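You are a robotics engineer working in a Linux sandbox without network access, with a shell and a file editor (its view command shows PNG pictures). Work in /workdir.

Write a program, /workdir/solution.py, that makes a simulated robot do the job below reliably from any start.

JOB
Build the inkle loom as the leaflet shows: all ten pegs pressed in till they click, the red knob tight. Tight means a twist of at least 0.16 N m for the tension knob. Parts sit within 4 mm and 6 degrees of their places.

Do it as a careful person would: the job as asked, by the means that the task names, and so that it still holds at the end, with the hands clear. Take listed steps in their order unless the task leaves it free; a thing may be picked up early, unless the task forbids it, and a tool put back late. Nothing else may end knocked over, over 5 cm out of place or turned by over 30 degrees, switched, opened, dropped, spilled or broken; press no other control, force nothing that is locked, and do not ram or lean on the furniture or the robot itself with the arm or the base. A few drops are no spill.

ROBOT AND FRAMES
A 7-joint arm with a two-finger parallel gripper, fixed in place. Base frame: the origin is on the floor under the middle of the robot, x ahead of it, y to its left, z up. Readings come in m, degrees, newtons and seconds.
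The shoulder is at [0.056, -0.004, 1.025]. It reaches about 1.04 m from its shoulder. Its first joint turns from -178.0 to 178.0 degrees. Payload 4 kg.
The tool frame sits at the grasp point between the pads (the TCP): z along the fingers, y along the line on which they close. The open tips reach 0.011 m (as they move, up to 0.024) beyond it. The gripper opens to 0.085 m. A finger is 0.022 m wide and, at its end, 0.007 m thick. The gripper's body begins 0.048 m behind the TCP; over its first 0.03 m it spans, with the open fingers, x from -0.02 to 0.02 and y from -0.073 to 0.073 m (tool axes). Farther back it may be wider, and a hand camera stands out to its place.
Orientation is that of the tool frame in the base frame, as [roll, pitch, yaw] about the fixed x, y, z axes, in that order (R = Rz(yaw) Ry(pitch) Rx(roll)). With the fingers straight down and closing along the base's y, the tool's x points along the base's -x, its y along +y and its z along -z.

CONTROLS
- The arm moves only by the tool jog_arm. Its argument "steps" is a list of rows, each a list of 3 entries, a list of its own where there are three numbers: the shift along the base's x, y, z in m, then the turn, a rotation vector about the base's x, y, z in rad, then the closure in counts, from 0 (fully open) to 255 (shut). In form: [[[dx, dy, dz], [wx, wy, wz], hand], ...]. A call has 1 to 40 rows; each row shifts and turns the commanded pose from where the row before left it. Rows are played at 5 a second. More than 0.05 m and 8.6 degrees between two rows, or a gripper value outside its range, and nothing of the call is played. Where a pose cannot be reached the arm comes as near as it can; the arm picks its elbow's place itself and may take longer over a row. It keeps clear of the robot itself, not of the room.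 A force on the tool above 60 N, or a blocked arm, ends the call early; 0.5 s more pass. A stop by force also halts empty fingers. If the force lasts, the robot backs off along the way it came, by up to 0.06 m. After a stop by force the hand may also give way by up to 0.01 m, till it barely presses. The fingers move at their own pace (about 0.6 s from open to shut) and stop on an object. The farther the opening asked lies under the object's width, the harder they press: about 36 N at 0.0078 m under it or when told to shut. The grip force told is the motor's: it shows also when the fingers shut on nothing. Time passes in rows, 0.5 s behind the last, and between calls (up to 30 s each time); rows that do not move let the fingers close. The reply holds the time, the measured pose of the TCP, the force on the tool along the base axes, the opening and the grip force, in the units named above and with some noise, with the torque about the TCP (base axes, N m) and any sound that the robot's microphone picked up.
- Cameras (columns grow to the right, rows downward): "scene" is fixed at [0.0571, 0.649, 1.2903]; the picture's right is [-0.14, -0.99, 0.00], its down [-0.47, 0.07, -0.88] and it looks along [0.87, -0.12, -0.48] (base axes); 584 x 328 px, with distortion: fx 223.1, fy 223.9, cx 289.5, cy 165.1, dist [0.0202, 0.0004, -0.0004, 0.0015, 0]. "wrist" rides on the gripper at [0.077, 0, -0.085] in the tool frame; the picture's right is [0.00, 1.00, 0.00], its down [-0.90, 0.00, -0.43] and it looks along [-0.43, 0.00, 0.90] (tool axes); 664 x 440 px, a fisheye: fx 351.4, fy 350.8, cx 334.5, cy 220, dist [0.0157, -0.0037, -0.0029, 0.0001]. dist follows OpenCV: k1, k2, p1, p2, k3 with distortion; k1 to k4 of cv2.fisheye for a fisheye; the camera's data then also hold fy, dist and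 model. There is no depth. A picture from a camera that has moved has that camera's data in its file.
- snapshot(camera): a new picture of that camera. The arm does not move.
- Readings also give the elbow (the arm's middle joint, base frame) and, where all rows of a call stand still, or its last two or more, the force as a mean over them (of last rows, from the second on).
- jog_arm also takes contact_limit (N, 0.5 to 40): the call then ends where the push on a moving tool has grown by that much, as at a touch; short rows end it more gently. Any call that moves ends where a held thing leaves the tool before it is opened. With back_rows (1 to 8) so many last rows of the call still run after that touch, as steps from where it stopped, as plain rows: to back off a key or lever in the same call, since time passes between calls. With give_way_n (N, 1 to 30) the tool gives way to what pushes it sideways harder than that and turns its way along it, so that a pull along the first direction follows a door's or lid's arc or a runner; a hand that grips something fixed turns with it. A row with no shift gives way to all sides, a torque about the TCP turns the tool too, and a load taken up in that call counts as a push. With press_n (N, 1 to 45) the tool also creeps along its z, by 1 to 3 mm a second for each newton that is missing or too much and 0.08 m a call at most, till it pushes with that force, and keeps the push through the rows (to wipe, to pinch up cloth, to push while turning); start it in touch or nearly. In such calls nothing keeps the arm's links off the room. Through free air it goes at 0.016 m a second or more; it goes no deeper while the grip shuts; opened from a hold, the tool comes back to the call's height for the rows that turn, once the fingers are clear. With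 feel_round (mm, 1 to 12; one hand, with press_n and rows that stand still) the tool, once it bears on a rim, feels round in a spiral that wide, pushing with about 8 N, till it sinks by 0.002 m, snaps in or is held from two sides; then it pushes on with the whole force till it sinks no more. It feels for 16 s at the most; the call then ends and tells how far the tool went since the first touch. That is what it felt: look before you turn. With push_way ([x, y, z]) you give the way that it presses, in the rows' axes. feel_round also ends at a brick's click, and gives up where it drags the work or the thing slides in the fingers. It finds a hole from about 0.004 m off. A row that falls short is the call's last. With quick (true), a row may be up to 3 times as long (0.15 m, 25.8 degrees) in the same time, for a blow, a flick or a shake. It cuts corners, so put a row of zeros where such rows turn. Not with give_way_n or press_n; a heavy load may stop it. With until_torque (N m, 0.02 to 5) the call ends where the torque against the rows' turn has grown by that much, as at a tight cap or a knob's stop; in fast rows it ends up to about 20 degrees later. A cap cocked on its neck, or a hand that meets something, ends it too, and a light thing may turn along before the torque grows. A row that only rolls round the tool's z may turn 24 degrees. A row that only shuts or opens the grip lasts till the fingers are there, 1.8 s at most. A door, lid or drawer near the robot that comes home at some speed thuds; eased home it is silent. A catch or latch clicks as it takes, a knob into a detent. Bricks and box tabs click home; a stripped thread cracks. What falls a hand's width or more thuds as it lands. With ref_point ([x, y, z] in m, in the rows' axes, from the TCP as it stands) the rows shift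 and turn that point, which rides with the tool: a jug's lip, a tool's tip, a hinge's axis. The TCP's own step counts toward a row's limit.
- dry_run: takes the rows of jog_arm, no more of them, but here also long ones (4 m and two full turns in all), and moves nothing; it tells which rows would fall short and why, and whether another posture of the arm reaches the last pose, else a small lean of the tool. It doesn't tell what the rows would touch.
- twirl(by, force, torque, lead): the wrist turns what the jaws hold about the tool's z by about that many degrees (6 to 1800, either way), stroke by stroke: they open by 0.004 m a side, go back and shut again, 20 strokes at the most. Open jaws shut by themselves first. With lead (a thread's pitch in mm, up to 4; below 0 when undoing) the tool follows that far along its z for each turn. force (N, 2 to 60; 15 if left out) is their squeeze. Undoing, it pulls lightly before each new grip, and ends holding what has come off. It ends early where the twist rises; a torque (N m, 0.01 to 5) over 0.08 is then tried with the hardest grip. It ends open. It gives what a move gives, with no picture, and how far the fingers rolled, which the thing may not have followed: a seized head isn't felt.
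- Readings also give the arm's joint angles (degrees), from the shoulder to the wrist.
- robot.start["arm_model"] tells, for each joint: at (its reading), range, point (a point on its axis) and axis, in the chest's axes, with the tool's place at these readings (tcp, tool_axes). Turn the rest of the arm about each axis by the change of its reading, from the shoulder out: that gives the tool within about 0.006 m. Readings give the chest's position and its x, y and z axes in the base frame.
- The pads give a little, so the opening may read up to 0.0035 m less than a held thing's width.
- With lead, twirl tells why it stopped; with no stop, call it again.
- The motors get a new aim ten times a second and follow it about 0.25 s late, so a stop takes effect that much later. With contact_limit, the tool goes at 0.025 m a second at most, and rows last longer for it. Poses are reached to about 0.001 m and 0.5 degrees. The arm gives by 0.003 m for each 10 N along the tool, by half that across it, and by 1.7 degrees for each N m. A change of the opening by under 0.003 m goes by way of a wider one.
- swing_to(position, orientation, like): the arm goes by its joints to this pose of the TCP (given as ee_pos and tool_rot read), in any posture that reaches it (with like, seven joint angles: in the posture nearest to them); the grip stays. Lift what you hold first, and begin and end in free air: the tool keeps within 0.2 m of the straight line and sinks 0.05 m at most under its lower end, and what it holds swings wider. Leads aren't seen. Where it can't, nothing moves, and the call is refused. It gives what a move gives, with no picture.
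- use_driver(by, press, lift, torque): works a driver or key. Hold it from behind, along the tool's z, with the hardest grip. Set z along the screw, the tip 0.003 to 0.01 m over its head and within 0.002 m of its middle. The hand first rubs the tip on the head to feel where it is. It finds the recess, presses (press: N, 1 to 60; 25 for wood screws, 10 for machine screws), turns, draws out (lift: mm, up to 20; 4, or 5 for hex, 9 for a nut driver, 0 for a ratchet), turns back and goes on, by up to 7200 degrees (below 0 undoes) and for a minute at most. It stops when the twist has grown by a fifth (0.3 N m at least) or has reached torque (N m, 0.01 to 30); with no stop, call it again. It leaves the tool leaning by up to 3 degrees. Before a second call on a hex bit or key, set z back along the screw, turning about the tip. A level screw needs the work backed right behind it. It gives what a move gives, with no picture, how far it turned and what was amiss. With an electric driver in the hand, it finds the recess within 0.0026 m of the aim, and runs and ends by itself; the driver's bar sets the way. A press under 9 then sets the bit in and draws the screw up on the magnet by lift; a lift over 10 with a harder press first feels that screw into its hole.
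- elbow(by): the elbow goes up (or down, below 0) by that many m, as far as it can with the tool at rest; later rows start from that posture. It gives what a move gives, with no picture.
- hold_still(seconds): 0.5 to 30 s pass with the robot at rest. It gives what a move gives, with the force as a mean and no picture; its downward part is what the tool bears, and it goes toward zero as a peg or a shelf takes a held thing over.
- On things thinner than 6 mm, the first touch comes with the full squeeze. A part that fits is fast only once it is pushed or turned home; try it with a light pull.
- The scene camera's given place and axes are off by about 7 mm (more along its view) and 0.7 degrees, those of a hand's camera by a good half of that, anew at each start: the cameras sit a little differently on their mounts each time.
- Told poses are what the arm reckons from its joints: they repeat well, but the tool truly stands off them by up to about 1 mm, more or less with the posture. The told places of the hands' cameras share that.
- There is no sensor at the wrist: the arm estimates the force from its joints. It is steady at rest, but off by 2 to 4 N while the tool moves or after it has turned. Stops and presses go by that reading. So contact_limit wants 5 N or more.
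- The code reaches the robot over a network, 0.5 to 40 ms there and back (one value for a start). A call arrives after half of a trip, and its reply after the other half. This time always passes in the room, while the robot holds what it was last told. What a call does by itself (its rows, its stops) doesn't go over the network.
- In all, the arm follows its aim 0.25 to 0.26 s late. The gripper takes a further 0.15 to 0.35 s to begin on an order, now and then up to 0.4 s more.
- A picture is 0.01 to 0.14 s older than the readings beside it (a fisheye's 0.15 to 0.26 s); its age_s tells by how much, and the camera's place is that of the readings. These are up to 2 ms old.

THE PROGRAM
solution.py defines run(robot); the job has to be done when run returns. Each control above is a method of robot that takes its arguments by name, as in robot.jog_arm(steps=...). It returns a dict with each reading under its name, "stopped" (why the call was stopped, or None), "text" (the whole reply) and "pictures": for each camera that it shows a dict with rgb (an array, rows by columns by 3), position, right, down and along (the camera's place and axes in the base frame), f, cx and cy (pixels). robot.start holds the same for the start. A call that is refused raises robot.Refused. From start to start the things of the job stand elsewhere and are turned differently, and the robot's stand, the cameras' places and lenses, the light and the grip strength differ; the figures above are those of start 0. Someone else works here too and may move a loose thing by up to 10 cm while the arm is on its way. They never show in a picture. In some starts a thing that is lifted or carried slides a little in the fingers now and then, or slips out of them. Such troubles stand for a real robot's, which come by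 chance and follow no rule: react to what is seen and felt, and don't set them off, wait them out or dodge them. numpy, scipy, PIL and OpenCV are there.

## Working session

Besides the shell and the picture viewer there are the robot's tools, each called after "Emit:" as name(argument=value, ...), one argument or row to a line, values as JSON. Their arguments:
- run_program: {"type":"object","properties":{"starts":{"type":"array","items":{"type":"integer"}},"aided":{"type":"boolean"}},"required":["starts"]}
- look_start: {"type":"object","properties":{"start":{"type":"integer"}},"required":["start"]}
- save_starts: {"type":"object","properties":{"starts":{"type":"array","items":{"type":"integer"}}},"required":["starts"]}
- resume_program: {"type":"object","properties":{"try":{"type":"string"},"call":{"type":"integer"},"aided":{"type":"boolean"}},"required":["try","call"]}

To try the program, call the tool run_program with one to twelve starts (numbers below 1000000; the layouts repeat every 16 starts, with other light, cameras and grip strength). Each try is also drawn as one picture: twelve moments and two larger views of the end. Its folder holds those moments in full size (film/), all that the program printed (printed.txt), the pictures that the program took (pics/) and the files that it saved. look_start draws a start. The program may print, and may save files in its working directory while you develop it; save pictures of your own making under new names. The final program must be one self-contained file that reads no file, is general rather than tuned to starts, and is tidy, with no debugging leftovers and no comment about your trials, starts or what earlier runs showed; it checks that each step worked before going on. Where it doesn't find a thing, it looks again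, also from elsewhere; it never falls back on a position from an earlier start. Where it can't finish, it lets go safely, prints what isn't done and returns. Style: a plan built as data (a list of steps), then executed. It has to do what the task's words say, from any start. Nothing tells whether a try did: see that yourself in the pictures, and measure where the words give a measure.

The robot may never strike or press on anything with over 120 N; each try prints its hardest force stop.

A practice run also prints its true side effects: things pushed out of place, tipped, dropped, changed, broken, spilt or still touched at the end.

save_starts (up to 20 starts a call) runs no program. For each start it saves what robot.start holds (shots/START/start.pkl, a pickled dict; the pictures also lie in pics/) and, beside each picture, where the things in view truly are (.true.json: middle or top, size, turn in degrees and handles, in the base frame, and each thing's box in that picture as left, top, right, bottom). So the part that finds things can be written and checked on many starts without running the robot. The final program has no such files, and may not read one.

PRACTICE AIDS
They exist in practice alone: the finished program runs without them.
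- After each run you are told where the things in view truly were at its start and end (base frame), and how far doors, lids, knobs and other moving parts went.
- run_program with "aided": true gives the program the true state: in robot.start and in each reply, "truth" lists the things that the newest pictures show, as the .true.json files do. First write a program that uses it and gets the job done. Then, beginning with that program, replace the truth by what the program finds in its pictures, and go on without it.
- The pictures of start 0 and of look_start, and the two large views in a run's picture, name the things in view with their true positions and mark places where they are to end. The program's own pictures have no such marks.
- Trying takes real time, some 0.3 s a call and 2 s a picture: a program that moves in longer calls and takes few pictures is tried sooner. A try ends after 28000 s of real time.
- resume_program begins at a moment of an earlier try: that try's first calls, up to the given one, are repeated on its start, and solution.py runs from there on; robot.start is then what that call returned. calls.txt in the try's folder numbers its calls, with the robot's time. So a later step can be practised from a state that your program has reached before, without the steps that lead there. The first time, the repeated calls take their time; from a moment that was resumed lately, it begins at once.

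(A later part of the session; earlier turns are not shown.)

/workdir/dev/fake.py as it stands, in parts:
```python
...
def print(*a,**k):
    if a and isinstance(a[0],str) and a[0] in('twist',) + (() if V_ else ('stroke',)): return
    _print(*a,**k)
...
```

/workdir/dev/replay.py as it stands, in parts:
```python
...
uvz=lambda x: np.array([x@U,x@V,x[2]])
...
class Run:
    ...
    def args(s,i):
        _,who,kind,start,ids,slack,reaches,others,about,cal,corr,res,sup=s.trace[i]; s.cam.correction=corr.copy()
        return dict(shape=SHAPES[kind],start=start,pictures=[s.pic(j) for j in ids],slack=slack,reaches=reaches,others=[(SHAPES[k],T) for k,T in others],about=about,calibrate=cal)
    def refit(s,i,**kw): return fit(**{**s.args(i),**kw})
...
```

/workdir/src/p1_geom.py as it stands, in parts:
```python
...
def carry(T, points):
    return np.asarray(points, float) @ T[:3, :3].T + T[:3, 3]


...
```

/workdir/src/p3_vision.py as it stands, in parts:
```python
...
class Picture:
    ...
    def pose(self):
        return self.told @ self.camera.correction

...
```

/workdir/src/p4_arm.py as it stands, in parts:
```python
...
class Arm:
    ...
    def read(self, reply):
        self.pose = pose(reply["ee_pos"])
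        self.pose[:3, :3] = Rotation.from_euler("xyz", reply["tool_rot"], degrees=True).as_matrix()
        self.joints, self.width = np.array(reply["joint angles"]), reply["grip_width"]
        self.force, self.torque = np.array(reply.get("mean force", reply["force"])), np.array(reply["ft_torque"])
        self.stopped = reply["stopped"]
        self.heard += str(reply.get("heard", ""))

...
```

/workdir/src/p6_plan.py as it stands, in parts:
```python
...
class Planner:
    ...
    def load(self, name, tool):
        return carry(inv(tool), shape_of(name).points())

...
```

```bash
cd /workdir; awk '/pic 11 off/,/pic 15 off/' runs/026_start26/log.txt | cut -c1-150
```

```text
    pic 11 off [ 1.3  0.7 -1.2] 0.25
    c415 t610.4  twist_in<press_peg n1  [200.7 694.4 989.5] F [-0.8  0.  -0.2] w14.4 q [  52   49   55   57  -47   78 -143]   
    c416 t611.2  twist_in<press_peg n1  [201.2 699.9 991. ] F [-0.4 -0.4 -0.1] w14.4 q [  50   51   55   52  -47   82 -145]   
    c417 t613.4  twist<twist_in n8  [200.8 702.4 990.8] F [-0.6 -1.2  0.1] w14.4 q [  50   52   56   51  -47   82 -145]   
    c418 t615.5  twist<twist_in n8  [200.8 704.4 991. ] F [-0.1 -0.6  0.1] w14.4 q [  50   52   56   50  -48   82 -146]   
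    c419 t617.8  twist<twist_in n8  [200.9 706.3 990.2] F [ 0.1 -1.1  0.9] w14.4 q [  49   52   54   50  -46   82 -146]   
    c420 t620.1  twist<twist_in n8  [200.9 708.6 990.7] F [-1.  -0.6 -0.5] w14.4 q [  49   52   55   49  -47   83 -146]   
    c421 t622.3  twist<twist_in n8  [201.2 710.1 989.8] F [-0.1 -0.  -1.1] w14.4 q [  48   52   53   48  -46   83 -147]   
    c422 t624.4  twist<twist_in n8  [200.5 712.3 990.7] F [-0.6 -1.  -0.9] w14.4 q [  48   53   54   48  -47   83 -147]   
    c423 t626.5  twist<twist_in n8  [200.6 714.  990.8] F [ 0.3 -1.3 -1.9] w14.4 q [  48   53   54   47  -47   83 -147]   
    c424 t628.7  twist<twist_in n8  [200.7 715.7 990.9] F [-0.8 -1.3 -1.2] w14.4 q [  48   53   54   46  -47   84 -148]   
    c425 t630.8  twist<twist_in n8  [201.2 717.1 990.9] F [-0.1 -3.2 -0.3] w14.4 q [  47   53   53   45  -46   84 -148]   
    c426 t633.0  twist<twist_in n8  [201.  719.1 990.8] F [-0.6 -2.1  0. ] w14.4 q [  47   54   53   45  -47   84 -148]   
    c427 t635.1  twist<twist_in n8  [201.1 720.  990.9] F [-1.1 -2.3  0.5] w14.4 q [  47   54   54   45  -48   84 -148]   
    c428 t637.4  twist<twist_in n8  [200.9 722.2 990.8] F [-1.7 -3.1 -0.9] w14.4 q [  47   54   52   43  -46   85 -149]   
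    c429 t639.5  twist<twist_in n8  [201.2 723.4 990.9] F [-0.4 -3.  -0.8] w14.4 q [  47   54   53   43  -47   84 -149]   
VAR rise -0.6 dx 0 r 0 tilt 93 92 off [ 0.3  1.  -0.4] [-0.   0.4 -0.5] 13 10/1 8/1 7/2 6/2 5/2 4/2 3/2 2/2
    c430 t641.6  twist<twist_in n8  [200.9 719.8 990.7] F [-0.5 -1.3 -0.3] w14.4 q [  48   54   54   45  -47   84 -148]   
    c431 t643.9  twist<twist_in n8  [201.  715.5 990.6] F [-1.1 -1.1 -1.8] w14.4 q [  48   53   52   46  -46   83 -148]   
    c432 t646.1  twist<twist_in n8  [200.8 712.2 990.7] F [ 0.1 -0.8 -3. ] w14.4 q [  48   52   53   48  -46   83 -147]   
    c433 t648.3  twist<twist_in n8  [200.7 708.  990.8] F [-0.9 -0.9 -2.1] w14.4 q [  48   52   52   49  -45   82 -147]   
    c434 t650.5  twist<twist_in n8  [200.8 704.1 992. ] F [-1.6 -1.6 -1.2] w14.4 q [  49   51   53   50  -46   82 -146]   
    c435 t652.6  twist<twist_in n8  [201.5 700.  991.1] F [-1.2 -0.5 -0.9] w14.4 q [  49   50   52   52  -44   81 -146]   
    c436 t653.4  twist_in<press_peg n1  [201.3 694.2 989.8] F [-1.2 -0.8 -0.8] w14.4 q [  51   48   54   58  -46   77 -143]   
    pic 13 off [ 1.6  0.4 -1. ] 0.21
    c440 t654.9  twist_in<press_peg n1  [201.1 694.1 989.7] F [-1.4 -0.8 -0.7] w14.4 q [  51   48   54   58  -46   77 -143]   
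    c441 t655.7  twist_in<press_peg n1  [200.3 700.5 992.5] F [-1.3 -0.2  0. ] w14.4 q [  49   51   53   51  -45   82 -146]   
    c442 t657.8  twist<twist_in n8  [201.2 702.2 992.1] F [-1.3 -1.4 -0.6] w14.4 q [  49   51   52   51  -44   81 -146]   
    c443 t659.9  twist<twist_in n8  [201.  704.1 991.7] F [-0.3 -1.7  0.2] w14.4 q [  49   51   53   50  -45   82 -147]   
    c444 t662.1  twist<twist_in n8  [201.6 705.9 990.7] F [-0.9 -0.4 -1.4] w14.4 q [  48   51   51   50  -44   81 -147]   
    c445 t664.2  twist<twist_in n8  [201.5 708.7 991.5] F [-2.  -0.1 -0.2] w14.4 q [  48   52   52   48  -45   82 -147]   
    c446 t666.4  twist<twist_in n8  [201.8 710.4 991.5] F [-1.3  1.1 -0.6] w14.4 q [  48   52   52   48  -45   82 -148]   
    c447 t668.8  twist<twist_in n8  [201.9 711.6 991.2] F [-1.1 -1.2 -0.9] w14.4 q [  47   52   51   47  -44   82 -148]   
    c448 t671.0  twist<twist_in n8  [202.4 714.  989.7] F [-1.4 -0.6 -0.7] w14.4 q [  47   52   51   47  -45   82 -148]   
    c449 t673.1  twist<twist_in n8  [201.8 716.3 990.8] F [-1.2 -1.3  1.4] w14.4 q [  47   52   50   46  -44   82 -148]   
    c450 t675.4  twist<twist_in n8  [202.2 717.3 990.9] F [-0.4 -2.3  2.5] w14.4 q [  47   53   51   46  -45   83 -148]   
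    c451 t677.5  twist<twist_in n8  [202.  719.3 990.5] F [-0.6 -2.8 -0.2] w14.4 q [  47   53   51   46  -45   83 -148]   
    c452 t679.7  twist<twist_in n8  [203.2 720.2 990.2] F [-0.6 -2.6  0.8] w14.4 q [  46   53   50   44  -44   83 -149]   
    c453 t681.8  twist<twist_in n8  [201.7 722.1 990.1] F [-1.3 -2.9  1.2] w14.4 q [  46   53   50   44  -44   83 -149]   
    c454 t683.9  twist<twist_in n8  [201.7 723.6 990.2] F [-2.9 -2.8  1.7] w14.4 q [  46   54   51   43  -45   84 -149]   
    c455 t686.1  twist<twist_in n8  [202.  725.3 989.8] F [-1.6 -3.   3.3] w14.4 q [  46   54   49   43  -44   84 -150]   
    c456 t688.2  twist<twist_in n8  [202.2 726.8 989.6] F [-1.6 -1.5  1.3] w14.4 q [  46   54   50   42  -45   84 -150]   
    c457 t690.5  twist<twist_in n8  [202.6 726.4 989.3] F [-2.3 -2.6  1. ] w14.4 q [  45   54   49   42  -44   84 -150]   
VAR rise -0.6 dx 0 r 0.8 tilt 94 95 off [ 0.6  2.1 -0.2] [-0.1  2.1 -0. ] 16 10/1 10/1 9/2 7/2 5/2 4/2 4/2 3/2 3/3 3/3 2/3
    c458 t692.6  twist<twist_in n8  [202.1 722.1 989. ] F [-1.9 -2.9  0.4] w14.4 q [  46   53   50   44  -45   83 -149]   
    c459 t694.7  twist<twist_in n8  [200.3 719.6 989.2] F [-2.  -0.6  0. ] w14.4 q [  46   53   49   45  -43   82 -149]   
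    c460 t696.9  twist<twist_in n8  [201.1 714.5 988.9] F [-0.4 -1.  -1.3] w14.4 q [  47   52   50   47  -44   82 -148]   
    c461 t699.0  twist<twist_in n8  [200.8 711.3 988.7] F [-0.8 -0.4 -0.5] w14.4 q [  47   51   49   48  -43   81 -148]   
    c462 t701.1  twist<twist_in n8  [201.9 707.5 989.1] F [-0.2 -1.5 -1.8] w14.4 q [  48   51   50   49  -43   81 -147]   
    c463 t703.3  twist<twist_in n8  [201.5 702.9 989.6] F [-1.1  0.8 -1. ] w14.4 q [  48   50   49   50  -42   80 -148]   
    c464 t705.5  twist<twist_in n8  [202.2 699.  989.2] F [ 0.1 -2.2 -0.4] w14.4 q [  48   50   50   52  -43   80 -146]   
    c465 t706.3  twist_in<press_peg n1  [201.8 693.7 988.3] F [ 1.4 -0.8 -0.3] w14.4 q [  50   48   50   58  -43   76 -144]   
    pic 15 off [ 2.1 -0.1 -2.7] 0.23
```

```bash
cd /workdir; cat dev/ed.py; cat dev/replay.py; grep -h 'check_base' runs/02[2-6]*/log.txt | grep -o 'sup [0-9.]*' | sort | uniq -c | tr '\n' ';'; echo; grep -h 'check_hold peg' runs/023*/log.txt | cut -c1-170 | head -60
```

```text
def sub(f,a,b,n=1):
    f='/workdir/'+f; s=open(f).read(); assert s.count(a)>=1,(f,a); open(f,'w').write(s.replace(a,b) if n==0 else s.replace(a,b,n))
def cut(f,a,b,new):
    f='/workdir/'+f; s=open(f).read(); i=s.index(a); j=s.index(b,i) if b else len(s); open(f,'w').write(s[:i]+new+s[j:])
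"""exec me: replays fits of a dev run. R=Run('017_start13'); R.pic(id); R.refit(index); R.show(index)"""
import sys,glob,json,pickle,os
sys.path.insert(0,'/workdir/dev'); import geo
for f in sorted(glob.glob('/workdir/src/p*.py')): exec(compile(open(f).read(),f,'exec'))
np.set_printoptions(precision=2,suppress=True,linewidth=200)
U=np.array([1,-1,0])/2**.5; V=np.array([1,1,0])/2**.5
uvz=lambda x: np.array([x@U,x@V,x[2]])
def overlay(p,items,k=2,crop=None,reach=1,others=()):
    im=cv2.resize(p.rgb.clip(0,255).astype(np.uint8),None,fx=k,fy=k,interpolation=cv2.INTER_CUBIC)
    e=cv2.resize(p.free,None,fx=k,fy=k,interpolation=cv2.INTER_NEAREST); im[cv2.Canny((e*255).astype(np.uint8),50,100)>0]=(0,120,255)
    allp=[np.zeros((0,2))]
    for shape,T in items:
        pts,n,px,w=p.match(shape,T,reach,others); pr=p.project(carry(T,pts)); allp.append(pr)
        for a,b,ww in zip(pr,px,w):
            ok=np.linalg.norm(a-b)<1.2 and ww>0.1
            cv2.circle(im,tuple(np.round(((a+0.5)*k-0.5)*8).astype(int)),8,(0,255,255) if ok else (255,0,255),-1,cv2.LINE_AA,3)
    if crop:
        P=np.vstack(allp); c=(P.min(0)+P.max(0))/2*k if len(P) else np.array([332,220])*k
        im=cv2.getRectSubPix(im,crop,tuple(map(float,c)))
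    return im
class Run:
    def __init__(s,name):
        s.dir=sorted(glob.glob('/workdir/runs/'+name+'*'))[-1]; s.trace=pickle.load(open(s.dir+'/trace.pkl','rb')); s.cam=Camera(); s.cache={}
        s.meta={e[1]:e for e in s.trace if e[0]=='pic'}
        s.files=sorted(glob.glob(s.dir+'/pics/*_wrist.png')); s.files=s.files[len(s.files)-len(s.meta):]
    def pic(s,i):
        if i not in s.cache:
            e=s.meta[i]; s.cache[i]=Picture(geo.load_pic(s.files[i-1]),e[2],e[3],s.cam); s.cache[i].truth=e[4]
        return s.cache[i]
    def args(s,i):
        _,who,kind,start,ids,slack,reaches,others,about,cal,corr,res,sup=s.trace[i]; s.cam.correction=corr.copy()
        return dict(shape=SHAPES[kind],start=start,pictures=[s.pic(j) for j in ids],slack=slack,reaches=reaches,others=[(SHAPES[k],T) for k,T in others],about=about,calibrate=cal)
    def refit(s,i,**kw): return fit(**{**s.args(i),**kw})
    def show(s,i,k=2,crop=(660,500),again=False,**kw):
        T=s.refit(i,**kw).pose if again else s.trace[i][-2]; a=s.args(i)
        return [overlay(p,[(a['shape'],T)],k,crop,1,a['others']) for p in a['pictures']]
      1 sup 0.33;      1 sup 0.35;      2 sup 0.36;      1 sup 0.38;      2 sup 0.57;      1 sup 0.58;      2 sup 0.60;      1 sup 0.62;      1 sup 0.64;      1 sup 0.76;      4 sup 0.77;     11 sup 0.78;      1 sup 0.79;      1 sup 0.80;      2 sup 0.81;      4 sup 0.82;      2 sup 0.83;      4 sup 0.84;      4 sup 0.85;      5 sup 0.86;      2 sup 0.87;      6 sup 0.88;      7 sup 0.89;      6 sup 0.90;      3 sup 0.91;      5 sup 0.92;      6 sup 0.93;      7 sup 0.94;      2 sup 0.95;     18 sup 0.96;     17 sup 0.97;     19 sup 0.98;     24 sup 0.99;     38 sup 1.00;
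  fit#159 check_hold peg [39] sup 0.80 n54 moved [-0.1  0.5  0.7] [ 1.3  0.  -0.1] err [ 0.6 -0.1  0.8] yaw -45.1/-45 tilt 1.3/90
  fit#164 check_hold peg [41] sup 0.85 n54 moved [-0.  -0.1 -0.2] [-0.3  0.  -0. ] err [ 1.  -0.1  0.6] yaw -45.2/-45 tilt 0.6/88
  fit#177 check_hold peg [46] sup 0.77 n52 moved [-0.1  0.4  0.5] [-0.1  0.   0. ] err [ 1.4  0.1 -0.9] yaw -48.0/-48 tilt 0.3/90
  fit#190 check_hold peg [51] sup 0.86 n52 moved [0.  1.  0.8] [ 0.1 -0.  -0. ] err [ 1. -0. -1.] yaw -48.1/-48 tilt 0.2/90
  fit#203 check_hold peg [56] sup 0.78 n52 moved [-0.1  0.5  0.8] [ 0.1 -0.  -0. ] err [ 1.3 -0.5 -1. ] yaw -47.7/-48 tilt 0.2/90
  fit#216 check_hold peg [61] sup 0.68 n55 moved [-0.1  0.3  0.5] [ 1.1 -0.  -0. ] err [ 0.6  0.7 -1.1] yaw -48.3/-48 tilt 1.3/90
  fit#229 check_hold peg [66] sup 0.77 n52 moved [-0.1  0.5  0.6] [ 0.2 -0.  -0.1] err [ 0.7  0.1 -0.7] yaw -47.8/-48 tilt 0.1/90
  fit#234 check_hold peg [68] sup 0.78 n56 moved [-0.2 -0.5 -0. ] [ 1.5 -0.  -0.1] err [ 1.1 -0.2 -0.4] yaw -48.3/-48 tilt 1.7/92
  fit#239 check_hold peg [70] sup 0.79 n56 moved [-0.   0.2  0.2] [ 0.2  0.  -0. ] err [ 1.2  0.3 -0.5] yaw -48.1/-48 tilt 0.4/90
  fit#244 check_hold peg [72] sup 0.84 n56 moved [-0.   0.2  0.2] [1.3 0.  0. ] err [ 1.   0.4 -0.2] yaw -48.2/-48 tilt 1.5/90
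  fit#257 check_hold peg [77] sup 0.85 n56 moved [-0.2 -0.5  0.3] [ 0.7 -0.  -0. ] err [ 1.7  0.6 -1.2] yaw -48.3/-48 tilt 1.1/91
  fit#262 check_hold peg [79] sup 0.84 n57 moved [-0.1  0.  -0.1] [-0.2 -0.  -0. ] err [ 0.3  0.8 -1.2] yaw -48.5/-48 tilt 0.3/90
  fit#267 check_hold peg [81] sup 0.80 n54 moved [-0.1 -0.1  0.3] [-0.3  0.   0. ] err [ 1.3  0.6 -0.9] yaw -48.2/-48 tilt 0.4/89
  fit#272 check_hold peg [83] sup 0.90 n56 moved [-0.1 -0.5 -0. ] [-0.4 -0.  -0. ] err [ 1.   0.4 -0.8] yaw -48.6/-48 tilt 0.3/90
  fit#277 check_hold peg [85] sup 0.85 n60 moved [-0.  -0.4  0.2] [1. 0. 0.] err [ 0.9 -0.3 -0.5] yaw -45.1/-45 tilt 1.1/91
  fit#287 check_hold peg [89] sup 0.79 n56 moved [-0.1  0.4  0.3] [-0.6  0.  -0. ] err [ 1.  -1.3 -0.4] yaw -48.3/-48 tilt 0.4/90
  fit#292 check_hold peg [91] sup 0.86 n62 moved [-0.2 -0.6 -0.4] [ 0.5  0.  -0.1] err [ 0.5 -0.7  0.2] yaw -48.4/-48 tilt 1.0/91
  fit#297 check_hold peg [93] sup 0.91 n62 moved [-0.1  0.4 -0.1] [-1.5 -0.   0. ] err [ 0.4 -1.   0. ] yaw -48.6/-48 tilt 1.1/90
  fit#302 check_hold peg [95] sup 0.89 n65 moved [-0.2 -0.7 -0.3] [2. 0. 0.] err [ 1.2 -1.   0.2] yaw -48.9/-49 tilt 2.5/93
  fit#307 check_hold peg [97] sup 0.92 n68 moved [ 0.  -0.2 -0.1] [1.4 0.  0. ] err [ 1.  -1.2 -0.1] yaw -44.9/-45 tilt 1.4/92
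  fit#317 check_hold peg [101] sup 0.87 n62 moved [-0.2 -0.1 -0. ] [-0.4 -0.  -0.1] err [ 1.4 -0.4 -0.6] yaw -48.9/-49 tilt 0.3/90
  fit#322 check_hold peg [103] sup 0.87 n64 moved [-0.1  0.1  0. ] [ 0.1  0.  -0. ] err [ 0.4 -0.5  0.2] yaw -48.5/-48 tilt 0.8/91
  fit#327 check_hold peg [105] sup 0.88 n64 moved [ 0.  -0.5 -0.4] [-0.4 -0.   0.1] err [ 0.2 -0.9 -0.5] yaw -48.9/-49 tilt 0.2/90
  fit#332 check_hold peg [107] sup 0.85 n68 moved [-0.  -0.3  0.2] [ 2.4 -0.   0. ] err [ 0.7 -0.9 -0.5] yaw -48.9/-49 tilt 2.9/93
  fit#337 check_hold peg [109] sup 0.77 n66 moved [-0.1 -0.1 -0.9] [-1.6  0.  -0.1] err [ 0.9 -0.6 -1.3] yaw -44.9/-45 tilt 1.7/92
  fit#347 check_hold peg [113] sup 0.91 n62 moved [-0.2  0.4  0. ] [-1.1  0.  -0.1] err [ 1.1 -1.1 -0.3] yaw -45.1/-45 tilt 1.1/90
  fit#357 check_hold peg [117] sup 0.89 n66 moved [-0.2  0.6 -0.2] [-0.7 -0.  -0. ] err [ 1.1 -0.6 -0.7] yaw -48.7/-48 tilt 0.4/90
  fit#362 check_hold peg [119] sup 0.80 n61 moved [-0.  -0.6 -0.3] [ 1.4 -0.   0.1] err [ 1.  -1.  -0.8] yaw -49.1/-49 tilt 2.0/92
  fit#367 check_hold peg [121] sup 0.75 n62 moved [-0.  -0.3 -0.3] [ 0.2 -0.  -0. ] err [ 0.9  0.1 -0.2] yaw -48.9/-49 tilt 0.7/91
  fit#372 check_hold peg [123] sup 0.85 n62 moved [-0.  -0.1 -0.4] [-0.4 -0.   0. ] err [ 0.6 -0.2 -0.5] yaw -49.2/-49 tilt 0.1/91
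  fit#164 check_hold peg [41] sup 0.84 n52 moved [-0.1  0.5  0.7] [ 1.5 -0.  -0.1] err [ 0.1  0.8 -0.3] yaw -44.8/-45 tilt 1.2/90
  fit#169 check_hold peg [43] sup 0.77 n53 moved [-0.1 -0.3 -0.5] [-1.4  0.  -0.1] err [ 0.4  0.2 -1.3] yaw -45.3/-45 tilt 1.9/88
  fit#172 check_hold peg [44] sup 0.78 n55 moved [ 0.1  0.4 -0.2] [0.3 0.  0.1] err [ 0.2  0.1 -1. ] yaw -44.9/-45 tilt 0.3/90
  fit#182 check_hold peg [48] sup 0.77 n61 moved [-0.   0.2 -0. ] [-0.1  0.  -0. ] err [ 0.4 -0.1 -1. ] yaw -45.0/-45 tilt 0.2/90
  fit#185 check_hold peg [49] sup 0.88 n62 moved [-0.1 -0.3 -0. ] [-0.2 -0.  -0. ] err [-0.7 -0.  -1. ] yaw -44.9/-45 tilt 0.2/90
  fit#195 check_hold peg [53] sup 0.75 n62 moved [-0.   0.7  0.4] [ 0.2 -0.  -0. ] err [-0.2  0.4 -1.7] yaw -45.1/-45 tilt 0.0/90
  fit#198 check_hold peg [54] sup 0.87 n65 moved [ 0.2  0.2 -0.2] [-0.2  0.   0.1] err [ 0.5  0.6 -1.4] yaw -45.0/-45 tilt 0.2/90
  fit#208 check_hold peg [58] sup 0.77 n61 moved [-0.1  0.8  0.6] [-0.1  0.  -0.1] err [-0.3  0.2 -0.7] yaw -45.0/135 tilt 0.1/90
  fit#159 check_hold peg [39] sup 0.80 n53 moved [0.1 0.2 0.4] [0.4 0.  0.1] err [ 0.1  1.4 -0.7] yaw -44.9/-45 tilt 0.3/90
  fit#172 check_hold peg [44] sup 0.85 n52 moved [0.1 1.  1. ] [0.6 0.  0. ] err [ 0.2  1.9 -1. ] yaw -45.0/-45 tilt 0.5/90
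  fit#185 check_hold peg [49] sup 0.83 n54 moved [0.2 0.6 0.6] [-0.3 -0.   0.1] err [-0.2  0.5 -0.2] yaw -45.3/-45 tilt 0.3/90
  fit#198 check_hold peg [54] sup 0.80 n52 moved [0.1 0.4 0.4] [0.3 0.  0.1] err [-0.6  1.2 -1. ] yaw -45.5/-46 tilt 0.3/90
  fit#211 check_hold peg [59] sup 0.82 n50 moved [0.1 1.1 0.6] [0.3 0.  0.1] err [ 0.4  1.8 -1.1] yaw -45.3/-45 tilt 0.5/90
  fit#224 check_hold peg [64] sup 0.84 n52 moved [0.1 0.7 0.6] [0.1 0.  0.1] err [ 0.1  1.6 -1.2] yaw -45.4/-46 tilt 0.2/90
  fit#237 check_hold peg [69] sup 0.78 n54 moved [0.2 1.7 0.7] [0.5 0.  0.1] err [-0.4  2.2 -2.2] yaw -45.3/-45 tilt 0.6/90
  fit#242 check_hold peg [71] sup 0.91 n55 moved [ 0.  -0.6  0.5] [ 0.4 -0.  -0. ] err [-0.1  1.7 -1.4] yaw -45.5/-45 tilt 0.5/90
  fit#247 check_hold peg [73] sup 0.90 n54 moved [0.1 0.  0.5] [-0.4  0.   0. ] err [ 0.3  1.6 -0.7] yaw -45.7/-46 tilt 0.4/89
  fit#252 check_hold peg [75] sup 0.85 n58 moved [-0.1 -1.6  0.4] [ 1.9 -0.  -0. ] err [-0.4  1.1 -0.9] yaw -45.6/-45 tilt 2.0/92
  fit#257 check_hold peg [77] sup 0.85 n61 moved [ 0.1 -1.   0.4] [ 3.9 -0.   0.1] err [0.6 0.3 0.8] yaw -45.4/-45 tilt 4.0/95
  fit#267 check_hold peg [81] sup 0.78 n60 moved [ 0.2 -0.3  0.3] [1.1 0.  0.2] err [-0.3  0.8  1.5] yaw -45.4/-46 tilt 1.3/88
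  fit#272 check_hold peg [83] sup 0.76 n60 moved [ 0.  -0.   0.2] [0.1 0.  0. ] err [-0.1  1.3  1.9] yaw -45.7/-46 tilt 0.4/87
  fit#277 check_hold peg [85] sup 0.78 n60 moved [-0.   0.2 -0.2] [-0.  0. -0.] err [0.1 0.9 2.5] yaw -45.3/-46 tilt 0.4/87
  fit#282 check_hold peg [87] sup 0.83 n60 moved [ 0.  -0.1 -0.3] [-1. -0.  0.] err [-0.1  1.2  1.2] yaw -45.8/-46 tilt 0.9/86
  fit#287 check_hold peg [89] sup 0.66 n60 moved [-0.1 -0.3 -0.3] [ 0.7  0.  -0.1] err [0.2 1.2 1.5] yaw -45.6/-46 tilt 0.6/87
  fit#297 check_hold peg [93] sup 0.86 n58 moved [0.1 0.1 0.3] [0.3 0.  0.1] err [ 0.4  1.2 -0.8] yaw -45.9/-46 tilt 0.7/90
  fit#302 check_hold peg [95] sup 0.77 n62 moved [ 0.1 -1.5 -0.2] [2.  0.  0.1] err [0.2 1.  0.1] yaw -46.0/-46 tilt 2.4/92
  fit#307 check_hold peg [97] sup 0.87 n62 moved [ 0.  -0.1 -0.3] [ 0.4 -0.  -0. ] err [ 0.6  1.1 -0.7] yaw -46.0/-46 tilt 0.9/91
  fit#312 check_hold peg [99] sup 0.67 n64 moved [-0.1 -0.9 -0.7] [-0.5  0.  -0.1] err [ 0.6  0.2 -1.9] yaw -46.1/-46 tilt 0.3/93
  fit#317 check_hold peg [101] sup 0.79 n68 moved [ 0.  -0.9 -1.6] [-0.7  0.   0. ] err [0.7 0.4 1.4] yaw -45.0/-45 tilt 0.5/88
```

```bash
cd /workdir; cat dev/fake.py
```

```text
"""Kinematic stand-in for the robot with perfect sight: tests the planner on all layouts."""
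import sys,glob,json,pickle,time
sys.path.insert(0,'/workdir/dev')
for f in sorted(glob.glob('/workdir/src/p*.py')): exec(compile(open(f).read(),f,'exec'))
np.set_printoptions(precision=3,suppress=True,linewidth=200)
U=np.array([1,-1,0])/2**.5; V=np.array([1,1,0])/2**.5
uvz=lambda x: np.array([x@U,x@V,x[2]])
NAMES={'tension block':'block','brass washer':'washer','tension knob':'knob'}
def layout(s,rng=None):
    d=json.load(open('/workdir/shots/%d/pics/000_scene.true.json'%s))['things']
    b=np.array([t for t in d if t['name']=='brass washer'][0]['centre'])-0.01*U+0.15*V; b[2]=0.785
    base=pose(b,Z*-45); W={}
    for t in d:
        n=NAMES.get(t['name'],t['name'])
        if n not in REST_HEIGHT: continue
        T=pose(t['centre'],Z*t['yaw'])
        if t['tilt']>2:
            c=carry(inv(base),T[:3,3]); ax=U if c[1]<-0.2 else V
            if n=='tall post': ax=T[:3,0]*np.sign(T[:3,0]@V)
            T=turned(T,T[:3,3],ax*t['tilt'])
        off={'block':(0,-0.030,0)}.get(n,middle_of(n))
        W[n]=T@pose(-np.array(off))
    for i in range(10): W['peg %d'%i]=base@pose((-0.222-0.042*(i%5),-0.140+0.13*(i//5)+0.0295,-0.022))
    if rng is not None:
        room=Room(); room.base=base; room.lay_out(base@pose((0,-0.05,-0.034))); room.loose=W; room.note_cradles()
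        n=rng.choice(['block','knob','short post','medium post','tall post'])
        for k in range(200):
            c=carry(W[n],middle_of(n))+np.r_[rng.uniform(-0.07,0.07,2),0]; c[2]=0.751+REST_HEIGHT[n]
            T=pose(c,Z*(np.degrees(np.arctan2(W[n][1,0],W[n][0,0]))+rng.uniform(-40,40)))@pose(-middle_of(n))
            if room.gap([T],shape_of(n).points(),n,'mat','table')>0.015 and carry(inv(base),c)[1]>-0.21: W[n]=T; break
    return base,W
class Fake:
    class Refused(Exception): pass
    def __init__(s,start,rng=None):
        s.start=pickle.load(open('/workdir/shots/%d/start.pkl'%start,'rb')); s.k=Kinematics(s.start)
        s.q=np.array([s.start['joint angles']],float); s.T=s.k.forward(s.q)[0][0]; s.t=0; s.w=0.085; s.base,s.W=layout(start,rng); s.held=None; s.pics=0; s.swings=0; s.worst=99; s.b=None; s.drags=0;s.lays=0
    def reply(s,**k):
        return dict(ee_pos=s.T[:3,3].copy(),tool_rot=Rotation.from_matrix(s.T[:3,:3]).as_euler('xyz',degrees=True),grip_width=s.w,force=[0,0,0],ft_torque=[0,0,0],stopped=None,**{'joint angles':s.q[0]},**k)
    def jog_arm(s,steps,**kw):
        assert 1<=len(steps)<=40
        for d,w,h in steps:
            assert norm(d)<=0.05 and np.degrees(norm(w))<=(25.8 if kw.get('quick') else 8.6),(d,w)
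            s.T=turned(shifted(s.T,d),s.T[:3,3]+d,np.degrees(w))
            for share in (0.34,0.5,1,1):
                tools,J=s.k.forward(s.q); turn=np.cross(tools[:,:3,:3],s.T[:3,:3],axis=-2).sum(-1)/2
                e=np.c_[s.T[:3,3]-tools[:,:3,3],turn][...,None]*share; Jt=J.transpose(0,2,1)
                s.q+=np.degrees(Jt@np.linalg.solve(J@Jt+1e-6*np.eye(6),e))[...,0]
            m=s.k.margin(s.q[0]); s.worst=min(s.worst,m)
            if m<-3: print('   LIMIT',s.q[0].round())
            s.t+=0.2; o=0.0853*(1-h/255)
            if h==255 and s.held is None:
                for n,T in s.W.items():
                    if norm(carry(T,shape_of(n).points())-carry(s.T,Z*0.018),axis=-1).min()<0.012 and s.w>0.02 and len(steps)==1:
                        P=carry(inv(s.T)@T,box_points(*shape_of(n).boxes[0],0.004)); s.held=n,inv(s.T)@T; s.w=np.ptp(P[:,1]) if n not in('knob','washer') else {'knob':0.031,'washer':0.028}[n]; break
            if h<255 and s.held: s.held=None
            if s.held: s.W[s.held[0]]=s.T@s.held[1]
            else: s.w=o
        s.t+=0.5+(1.1 if len(steps)==1 and abs(o-getattr(s,'o',0))>0.003 else 0); s.o=o
        return s.reply(**({'heard':'snap'} if s.held and s.b.held and 'peg' in s.held[0] and any(n in POST_LENGTH and abs(carry(inv(T),s.W[s.held[0]][:3,3])[2]-0.0075)<0.0015 for n,T in s.W.items()) else {}))
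    def swing_to(s,position,orientation,like):
        s.T=pose(position); s.T[:3,:3]=Rotation.from_euler('xyz',orientation,degrees=True).as_matrix()
        q=np.array([like]); path=s.k.forward(np.linspace(s.q[0],q[0],20))[0]
        P=path[:,:3,3]; d=unit(P[-1]-P[0]); dev=norm((P-P[0])-np.outer(((P-P[0])@d).clip(0,norm(P[-1]-P[0])),d),axis=-1).max()
        if V_: print('   swing',s.q[0].round(),q[0].round(),'dev %.2f sink %.2f'%(dev,min(P[0,2],P[-1,2])-P[:,2].min()))
        s.t+=np.abs(q-s.q).max()/20+1; s.q=q; s.swings+=1; return s.reply()
def picture(self):
    r=self.robot; r.t+=0.7; r.pics+=1; return type('P',(),dict(tool=self.pose,b=r.b))
Arm.picture=picture
def glimpse(self):
    r=self.arm.robot; self.pilot.look(r.base[:3,3]-0.08*V,0.47,ahead=15); return r.base
Scout.glimpse_base=glimpse
def fit(shape,start,*a,**k): return Fit(start,1,100)
def knob_spin(p,T): return -min(p.b.wound,2275)
def recognise(self,kind,pictures,around,span,others,count=1):
    W=self.arm.robot.W
    c=[T for n,T in W.items() if kind_of(n)==kind and T[2,3]<0.78]
    return sorted(c,key=lambda T:norm(carry(T,middle_of(kind))-around))[:count]
Scout.recognise=recognise
_drag=Builder.drag
def drag(self,name):
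    _drag(self,name); r=self.arm.robot; r.drags+=1; T=r.W[name]; L=POST_LENGTH.get(name,0)
    ends=carry(T,[(0,0,0),(0,L,0)]); i=norm(ends-r.k.shoulder,axis=-1).argmin(); a=ends[i]-0.10*self.arm.outward(ends[i]); d=unit((ends[1-i]-a)*(1,1,0)) if L else Y
    a[2]=0.751+REST_HEIGHT[kind_of(name)]
    r.W[name]=frame(a+d*L*i,Z,np.cross(d*(1-2*i),Z))
Builder.drag=drag
_pick=Builder.pick
def pick(self,name,hold,path):
    if V_: print('   pick',name,'tilt',round(180-tilt_of(hold.tool)),'w',hold.width,'cost',round(hold.cost),'len',len(path),'t',round(self.arm.robot.t))
    _pick(self,name,hold,path)
Builder.pick=pick
_fp=Planner.free_places
def fp(self,name,holds):
    t=time.process_time(); g=_fp(self,name,holds)
    if V_: print('   free',name,len(g),'cpu %.1f'%(time.process_time()-t))
    return g
Planner.free_places=fp
_ch=Planner.choose
def ch(self,name,T,holds,goals):
    t=time.process_time(); g=_ch(self,name,T,holds,goals)
    if V_ and (g is None or time.process_time()-t>1): print('   choose',name,g is not None,'usable',sum(self.fits_in(name,T,h) for h in holds),'cpu %.1f'%(time.process_time()-t))
    return g
Planner.choose=ch
_lay=Builder.lay_down
def lay(self,goal):
    self.arm.robot.lays+=1
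    if V_: print('   lay',carry(inv(self.room.base)@goal.pose,middle_of(self.held)),round(np.degrees(np.arctan2(goal.pose[1,0],goal.pose[0,0]))+45))
    _lay(self,goal)
Builder.lay_down=lay
_print=print
def print(*a,**k):
    if a and isinstance(a[0],str) and a[0] in('twist',) + (() if V_ else ('stroke',)): return
    _print(*a,**k)
if __name__=='__main__':
    V_='-v' in sys.argv; R='-r' in sys.argv
    for s in [int(a) for a in sys.argv[1:] if a[0]!='-']:
        r=Fake(s%16,np.random.default_rng(s) if s>=16 else None); b=r.b=Builder(r); t0=time.process_time(); ts=[]
        for st in PLAN:
            t1=r.t
            if not attempt(b,st,r.Refused): print('FAILED',s,st.words); break
            ts.append(round(r.t-t1))
        print(s,'sim',round(r.t),ts,'pics',r.pics,'swings',r.swings,'lays',r.lays,'drags',r.drags,'margin',round(r.worst),'cpu',round(time.process_time()-t0),flush=True)
```

```bash
cd /workdir; cat > tmp/e.py <<'EOF'
exec(open('/workdir/dev/replay.py').read())
for name in ('023_start13','023_start10','023_start26'):
    R=Run(name); print(name)
    for i,e in enumerate(R.trace):
        if e[0]=='fit' and e[1]=='check_hold' and e[2]=='peg':
            a=R.args(i); fresh=any(x[0]=='fit' and x[1]=='confirm' for x in R.trace[i-3:i])
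            p=a['pictures'][0]; c=carry(a['start'],(0,-0.0295,0))
            t=min([t for t in p.truth if t['name']=='warp peg'],key=lambda t:norm(c-t['centre']))
            out=[]
            for sl in [(0.003,0.0002,0.002,0.3,3,0.3),(0.001,0.0002,0.0005,0.3,0.4,0.3),(0.0005,0.0002,0.0002,0.3,0.2,0.3)]:
                f=R.refit(i,slack=sl); pitch=np.degrees(np.arcsin(f.pose[2,1]))
                out.append('%.2f p%5.1f %s'%(f.support,pitch-(t['tilt']-90),(uvz(carry(f.pose,(0,-0.0295,0))-t['centre'])*1000).round(1)))
            print(i,'F' if fresh else ' ',t['tilt'],' | '.join(out))
EOF
python3 tmp/e.py | grep -E ' F |start'
```

```text
023_start13
164 F 90 0.84 p  1.2 [ 0.1  0.8 -0.3] | 0.87 p -0.3 [ 0.1  0.8 -1.1] | 0.87 p -0.3 [ 0.1  0.7 -1.1]
182 F 90 0.77 p -0.2 [ 0.4 -0.1 -1. ] | 0.76 p -0.1 [ 0.4 -0.1 -0.9] | 0.76 p -0.1 [ 0.4 -0.2 -0.9]
195 F 90 0.75 p  0.0 [-0.2  0.4 -1.7] | 0.76 p -0.2 [-0.2  0.4 -1.9] | 0.76 p -0.2 [-0.2  0.3 -2. ]
208 F 90 0.77 p -0.1 [-0.3  0.2 -0.7] | 0.77 p -0.0 [-0.3  0.3 -0.8] | 0.78 p  0.0 [-0.3  0.1 -1. ]
023_start10
159 F 90 0.00 p -0.1 [ 0.7 -0.6 -0.2] | 0.00 p -0.1 [ 0.7 -0.6 -0.2] | 0.00 p -0.1 [ 0.7 -0.6 -0.2]
177 F 90 0.00 p -0.2 [ 1.4 -0.4 -1.3] | 0.00 p -0.2 [ 1.4 -0.4 -1.3] | 0.00 p -0.2 [ 1.4 -0.4 -1.3]
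190 F 90 0.00 p  0.1 [ 1.  -1.  -1.7] | 0.00 p  0.1 [ 1.  -1.  -1.7] | 0.00 p  0.1 [ 1.  -1.  -1.7]
203 F 90 0.00 p  0.1 [ 1.3 -1.1 -1.8] | 0.00 p  0.1 [ 1.3 -1.1 -1.8] | 0.00 p  0.1 [ 1.3 -1.1 -1.8]
216 F 90 0.00 p  0.2 [ 0.7  0.5 -1.8] | 0.00 p  0.2 [ 0.7  0.5 -1.8] | 0.00 p  0.2 [ 0.7  0.5 -1.8]
229 F 90 0.00 p -0.1 [ 0.7 -0.4 -1.3] | 0.00 p -0.1 [ 0.7 -0.4 -1.3] | 0.00 p -0.1 [ 0.7 -0.4 -1.3]
257 F 91 0.00 p -0.7 [ 1.8  1.1 -1.6] | 0.00 p -0.7 [ 1.8  1.1 -1.6] | 0.00 p -0.7 [ 1.8  1.1 -1.6]
287 F 90 0.00 p  0.5 [ 1.1 -1.7 -0.6] | 0.00 p  0.5 [ 1.1 -1.7 -0.6] | 0.00 p  0.5 [ 1.1 -1.7 -0.6]
317 F 90 0.00 p  0.3 [ 1.6 -0.3 -0.4] | 0.00 p  0.3 [ 1.6 -0.3 -0.4] | 0.00 p  0.3 [ 1.6 -0.3 -0.4]
347 F 90 0.35 p -1.1 [ 1.3 -1.3 -0.7] | 0.34 p -0.0 [ 1.3 -1.3 -0.1] | 0.34 p -0.0 [ 1.3 -1.3 -0.1]
357 F 90 0.00 p  0.7 [ 1.3 -1.1 -0.4] | 0.00 p  0.7 [ 1.3 -1.1 -0.4] | 0.00 p  0.7 [ 1.3 -1.1 -0.4]
023_start26
159 F 90 0.80 p  0.3 [ 0.1  1.4 -0.7] | 0.81 p -0.0 [ 0.1  1.4 -1. ] | 0.73 p -0.1 [ 0.1  1.4 -1.1]
172 F 90 0.85 p  0.5 [ 0.2  1.9 -1. ] | 0.69 p -0.1 [ 0.1  2.1 -1.5] | 0.43 p -0.1 [ 0.1  1.1 -2. ]
185 F 90 0.83 p -0.3 [-0.2  0.5 -0.2] | 0.85 p -0.0 [-0.2  0.7 -0.4] | 0.81 p -0.0 [-0.2  0.5 -0.6]
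198 F 90 0.80 p  0.3 [-0.6  1.2 -1. ] | 0.77 p  0.0 [-0.6  1.3 -1.2] | 0.68 p -0.0 [-0.7  1.1 -1.4]
211 F 90 0.82 p  0.5 [ 0.4  1.8 -1.1] | 0.72 p  0.3 [ 0.3  1.7 -1.2] | 0.65 p  0.2 [ 0.3  1.2 -1.5]
224 F 90 0.84 p -0.2 [ 0.1  1.6 -1.2] | 0.80 p -0.3 [ 0.   1.7 -1.5] | 0.75 p -0.3 [ 0.   1.5 -1.6]
237 F 90 0.78 p  0.6 [-0.4  2.2 -2.2] | 0.73 p  0.2 [-0.5  2.  -2.2] | 0.29 p  0.1 [-0.6  0.6 -2.8]
267 F 88 0.78 p  3.3 [-0.3  0.8  1.5] | 0.65 p  2.2 [-0.3  0.8  0.9] | 0.64 p  2.2 [-0.3  0.9  0.9]
297 F 90 0.86 p  0.7 [ 0.4  1.2 -0.8] | 0.82 p  0.5 [ 0.4  1.3 -1. ] | 0.82 p  0.4 [ 0.4  1.2 -1. ]
```

```bash
cd /workdir; grep 'check_base' runs/02[2-6]*/log.txt | grep -E 'sup 0\.[3-7]' | cut -c1-175; python3 - <<'EOF'
import glob,pickle
for n in ('023_start10','023_start13','023_start26'):
    d='/workdir/runs/'+n; t=pickle.load(open(d+'/trace.pkl','rb')); print(n,len(glob.glob(d+'/pics/*_wrist.png')),sum(e[0]=='pic' for e in t))
EOF
```

```text
runs/022_start13/log.txt:  fit#80 check_base base [14] sup 0.79 n172 moved [ 1.2  0.2 -0.6] [-0.   0.1  0.1] at [300.1 644.3 783.2] yaw -44.89
runs/022_start13/log.txt:  fit#160 check_base base [42] sup 0.76 n620 moved [0.5 0.6 1.7] [ 0.1  0.1 -0. ] at [299.7 643.8 784.5] yaw -44.90
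runs/022_start13/log.txt:  fit#162 check_base base [43] sup 0.77 n620 moved [0.  0.2 0. ] [0. 0. 0.] at [299.7 644.  784.5] yaw -44.89
runs/022_start13/log.txt:  fit#164 check_base base [44] sup 0.77 n621 moved [ 0.2 -0.2  0.2] [0. 0. 0.] at [299.9 643.9 784.7] yaw -44.88
runs/022_start13/log.txt:  fit#166 check_base base [45] sup 0.78 n622 moved [ 0.1 -0.  -0. ] [ 0.  0. -0.] at [300.  643.9 784.7] yaw -44.90
runs/022_start13/log.txt:  fit#168 check_base base [46] sup 0.78 n621 moved [0.  0.1 0.1] [ 0. -0.  0.] at [300.  644.  784.7] yaw -44.86
runs/022_start13/log.txt:  fit#170 check_base base [47] sup 0.78 n621 moved [-0.1  0.1 -0.1] [0. 0. 0.] at [299.9 644.1 784.7] yaw -44.86
runs/022_start13/log.txt:  fit#172 check_base base [48] sup 0.78 n618 moved [ 0.   0.2 -0.1] [ 0. -0. -0.] at [299.9 644.3 784.5] yaw -44.87
runs/022_start13/log.txt:  fit#174 check_base base [49] sup 0.78 n620 moved [ 0. -0.  0.] [ 0.  0. -0.] at [299.9 644.3 784.5] yaw -44.87
runs/022_start13/log.txt:  fit#176 check_base base [50] sup 0.78 n618 moved [-0.1 -0.1 -0.1] [ 0.  0. -0.] at [299.9 644.2 784.4] yaw -44.88
runs/022_start13/log.txt:  fit#178 check_base base [51] sup 0.78 n619 moved [0.1 0.3 0.2] [ 0. -0.  0.] at [300.  644.5 784.6] yaw -44.86
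runs/022_start13/log.txt:  fit#180 check_base base [52] sup 0.78 n618 moved [ 0.   0.1 -0.3] [ 0. -0. -0.] at [300.  644.6 784.4] yaw -44.87
runs/022_start13/log.txt:  fit#182 check_base base [53] sup 0.78 n620 moved [ 0.1 -0.2 -0. ] [ 0.  0. -0.] at [300.  644.4 784.3] yaw -44.87
runs/022_start13/log.txt:  fit#184 check_base base [54] sup 0.78 n619 moved [-0.1  0.   0.1] [0. 0. 0.] at [300.  644.4 784.4] yaw -44.87
runs/022_start13/log.txt:  fit#186 check_base base [55] sup 0.77 n621 moved [ 0.1  0.  -0. ] [ 0. -0.  0.] at [300.1 644.5 784.4] yaw -44.86
runs/022_start13/log.txt:  fit#188 check_base base [56] sup 0.78 n620 moved [-0.1 -0.1 -0. ] [ 0. -0.  0.] at [299.9 644.4 784.4] yaw -44.85
runs/022_start13/log.txt:  fit#286 check_base base [88] sup 0.57 n287 moved [0.1 0.4 0.3] [ 0.  -0.  -0.1] at [300.3 644.9 783.5] yaw -44.87
runs/022_start13/log.txt:  fit#300 check_base base [93] sup 0.60 n293 moved [ 0.3 -0.5 -0. ] [ 0.  0. -0.] at [300.6 644.4 783.4] yaw -44.87
runs/022_start13/log.txt:  fit#316 check_base base [99] sup 0.58 n312 moved [-0.3 -0.2  0.1] [0.  0.  0.2] at [300.3 644.2 783.5] yaw -44.68
runs/022_start13/log.txt:  fit#332 check_base base [105] sup 0.62 n290 moved [-0.2  0.9 -0.2] [-0.   0.  -0.1] at [300.1 645.1 783.3] yaw -44.83
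runs/022_start13/log.txt:  fit#338 check_base base [107] sup 0.60 n299 moved [-1.3  6.9  0.3] [ 0.   0.  -2.7] at [298.8 652.  783.6] yaw -47.53
runs/022_start13/log.txt:  fit#344 check_base base [109] sup 0.33 n331 moved [-1.   1.   0.2] [0.  0.  0.4] at [297.8 653.  783.8] yaw -47.10
runs/022_start26/log.txt:  fit#229 check_base base [62] sup 0.77 n517 moved [ 0.1 -0.1  0.1] [-0.1  0.   0.4] at [254.7 740.6 783.6] yaw -47.49
runs/022_start26/log.txt:  fit#326 check_base base [94] sup 0.64 n288 moved [ 0.2  0.7 -0.2] [-0.   0.   0.1] at [254.7 741.3 783.7] yaw -47.61
runs/022_start26/log.txt:  fit#352 check_base base [104] sup 0.57 n294 moved [ 0.2 -0.1 -0.2] [-0.  0. -0.] at [254.8 741.2 783.5] yaw -47.65
runs/023_start13/log.txt:  fit#170 check_base base [43] sup 0.36 n353 moved [-1.9  0.2  0.5] [ 0.  -0.   0.5] at [297.7 645.7 783.8] yaw -44.56
runs/023_start13/log.txt:  fit#183 check_base base [48] sup 0.36 n365 moved [-1.2  0.5  0.3] [ 0.  -0.   0.7] at [298.4 646.  783.6] yaw -44.35
runs/023_start13/log.txt:  fit#196 check_base base [53] sup 0.35 n363 moved [-1.   0.9  0.4] [ 0.  -0.   0.6] at [298.6 646.3 783.6] yaw -44.50
runs/023_start13/log.txt:  fit#209 check_base base [58] sup 0.38 n360 moved [-0.9  0.6  0.3] [ 0.  -0.   0.6] at [298.7 646.  783.6] yaw -44.49
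023_start10 125 124
023_start13 59 58
023_start26 104 103
```

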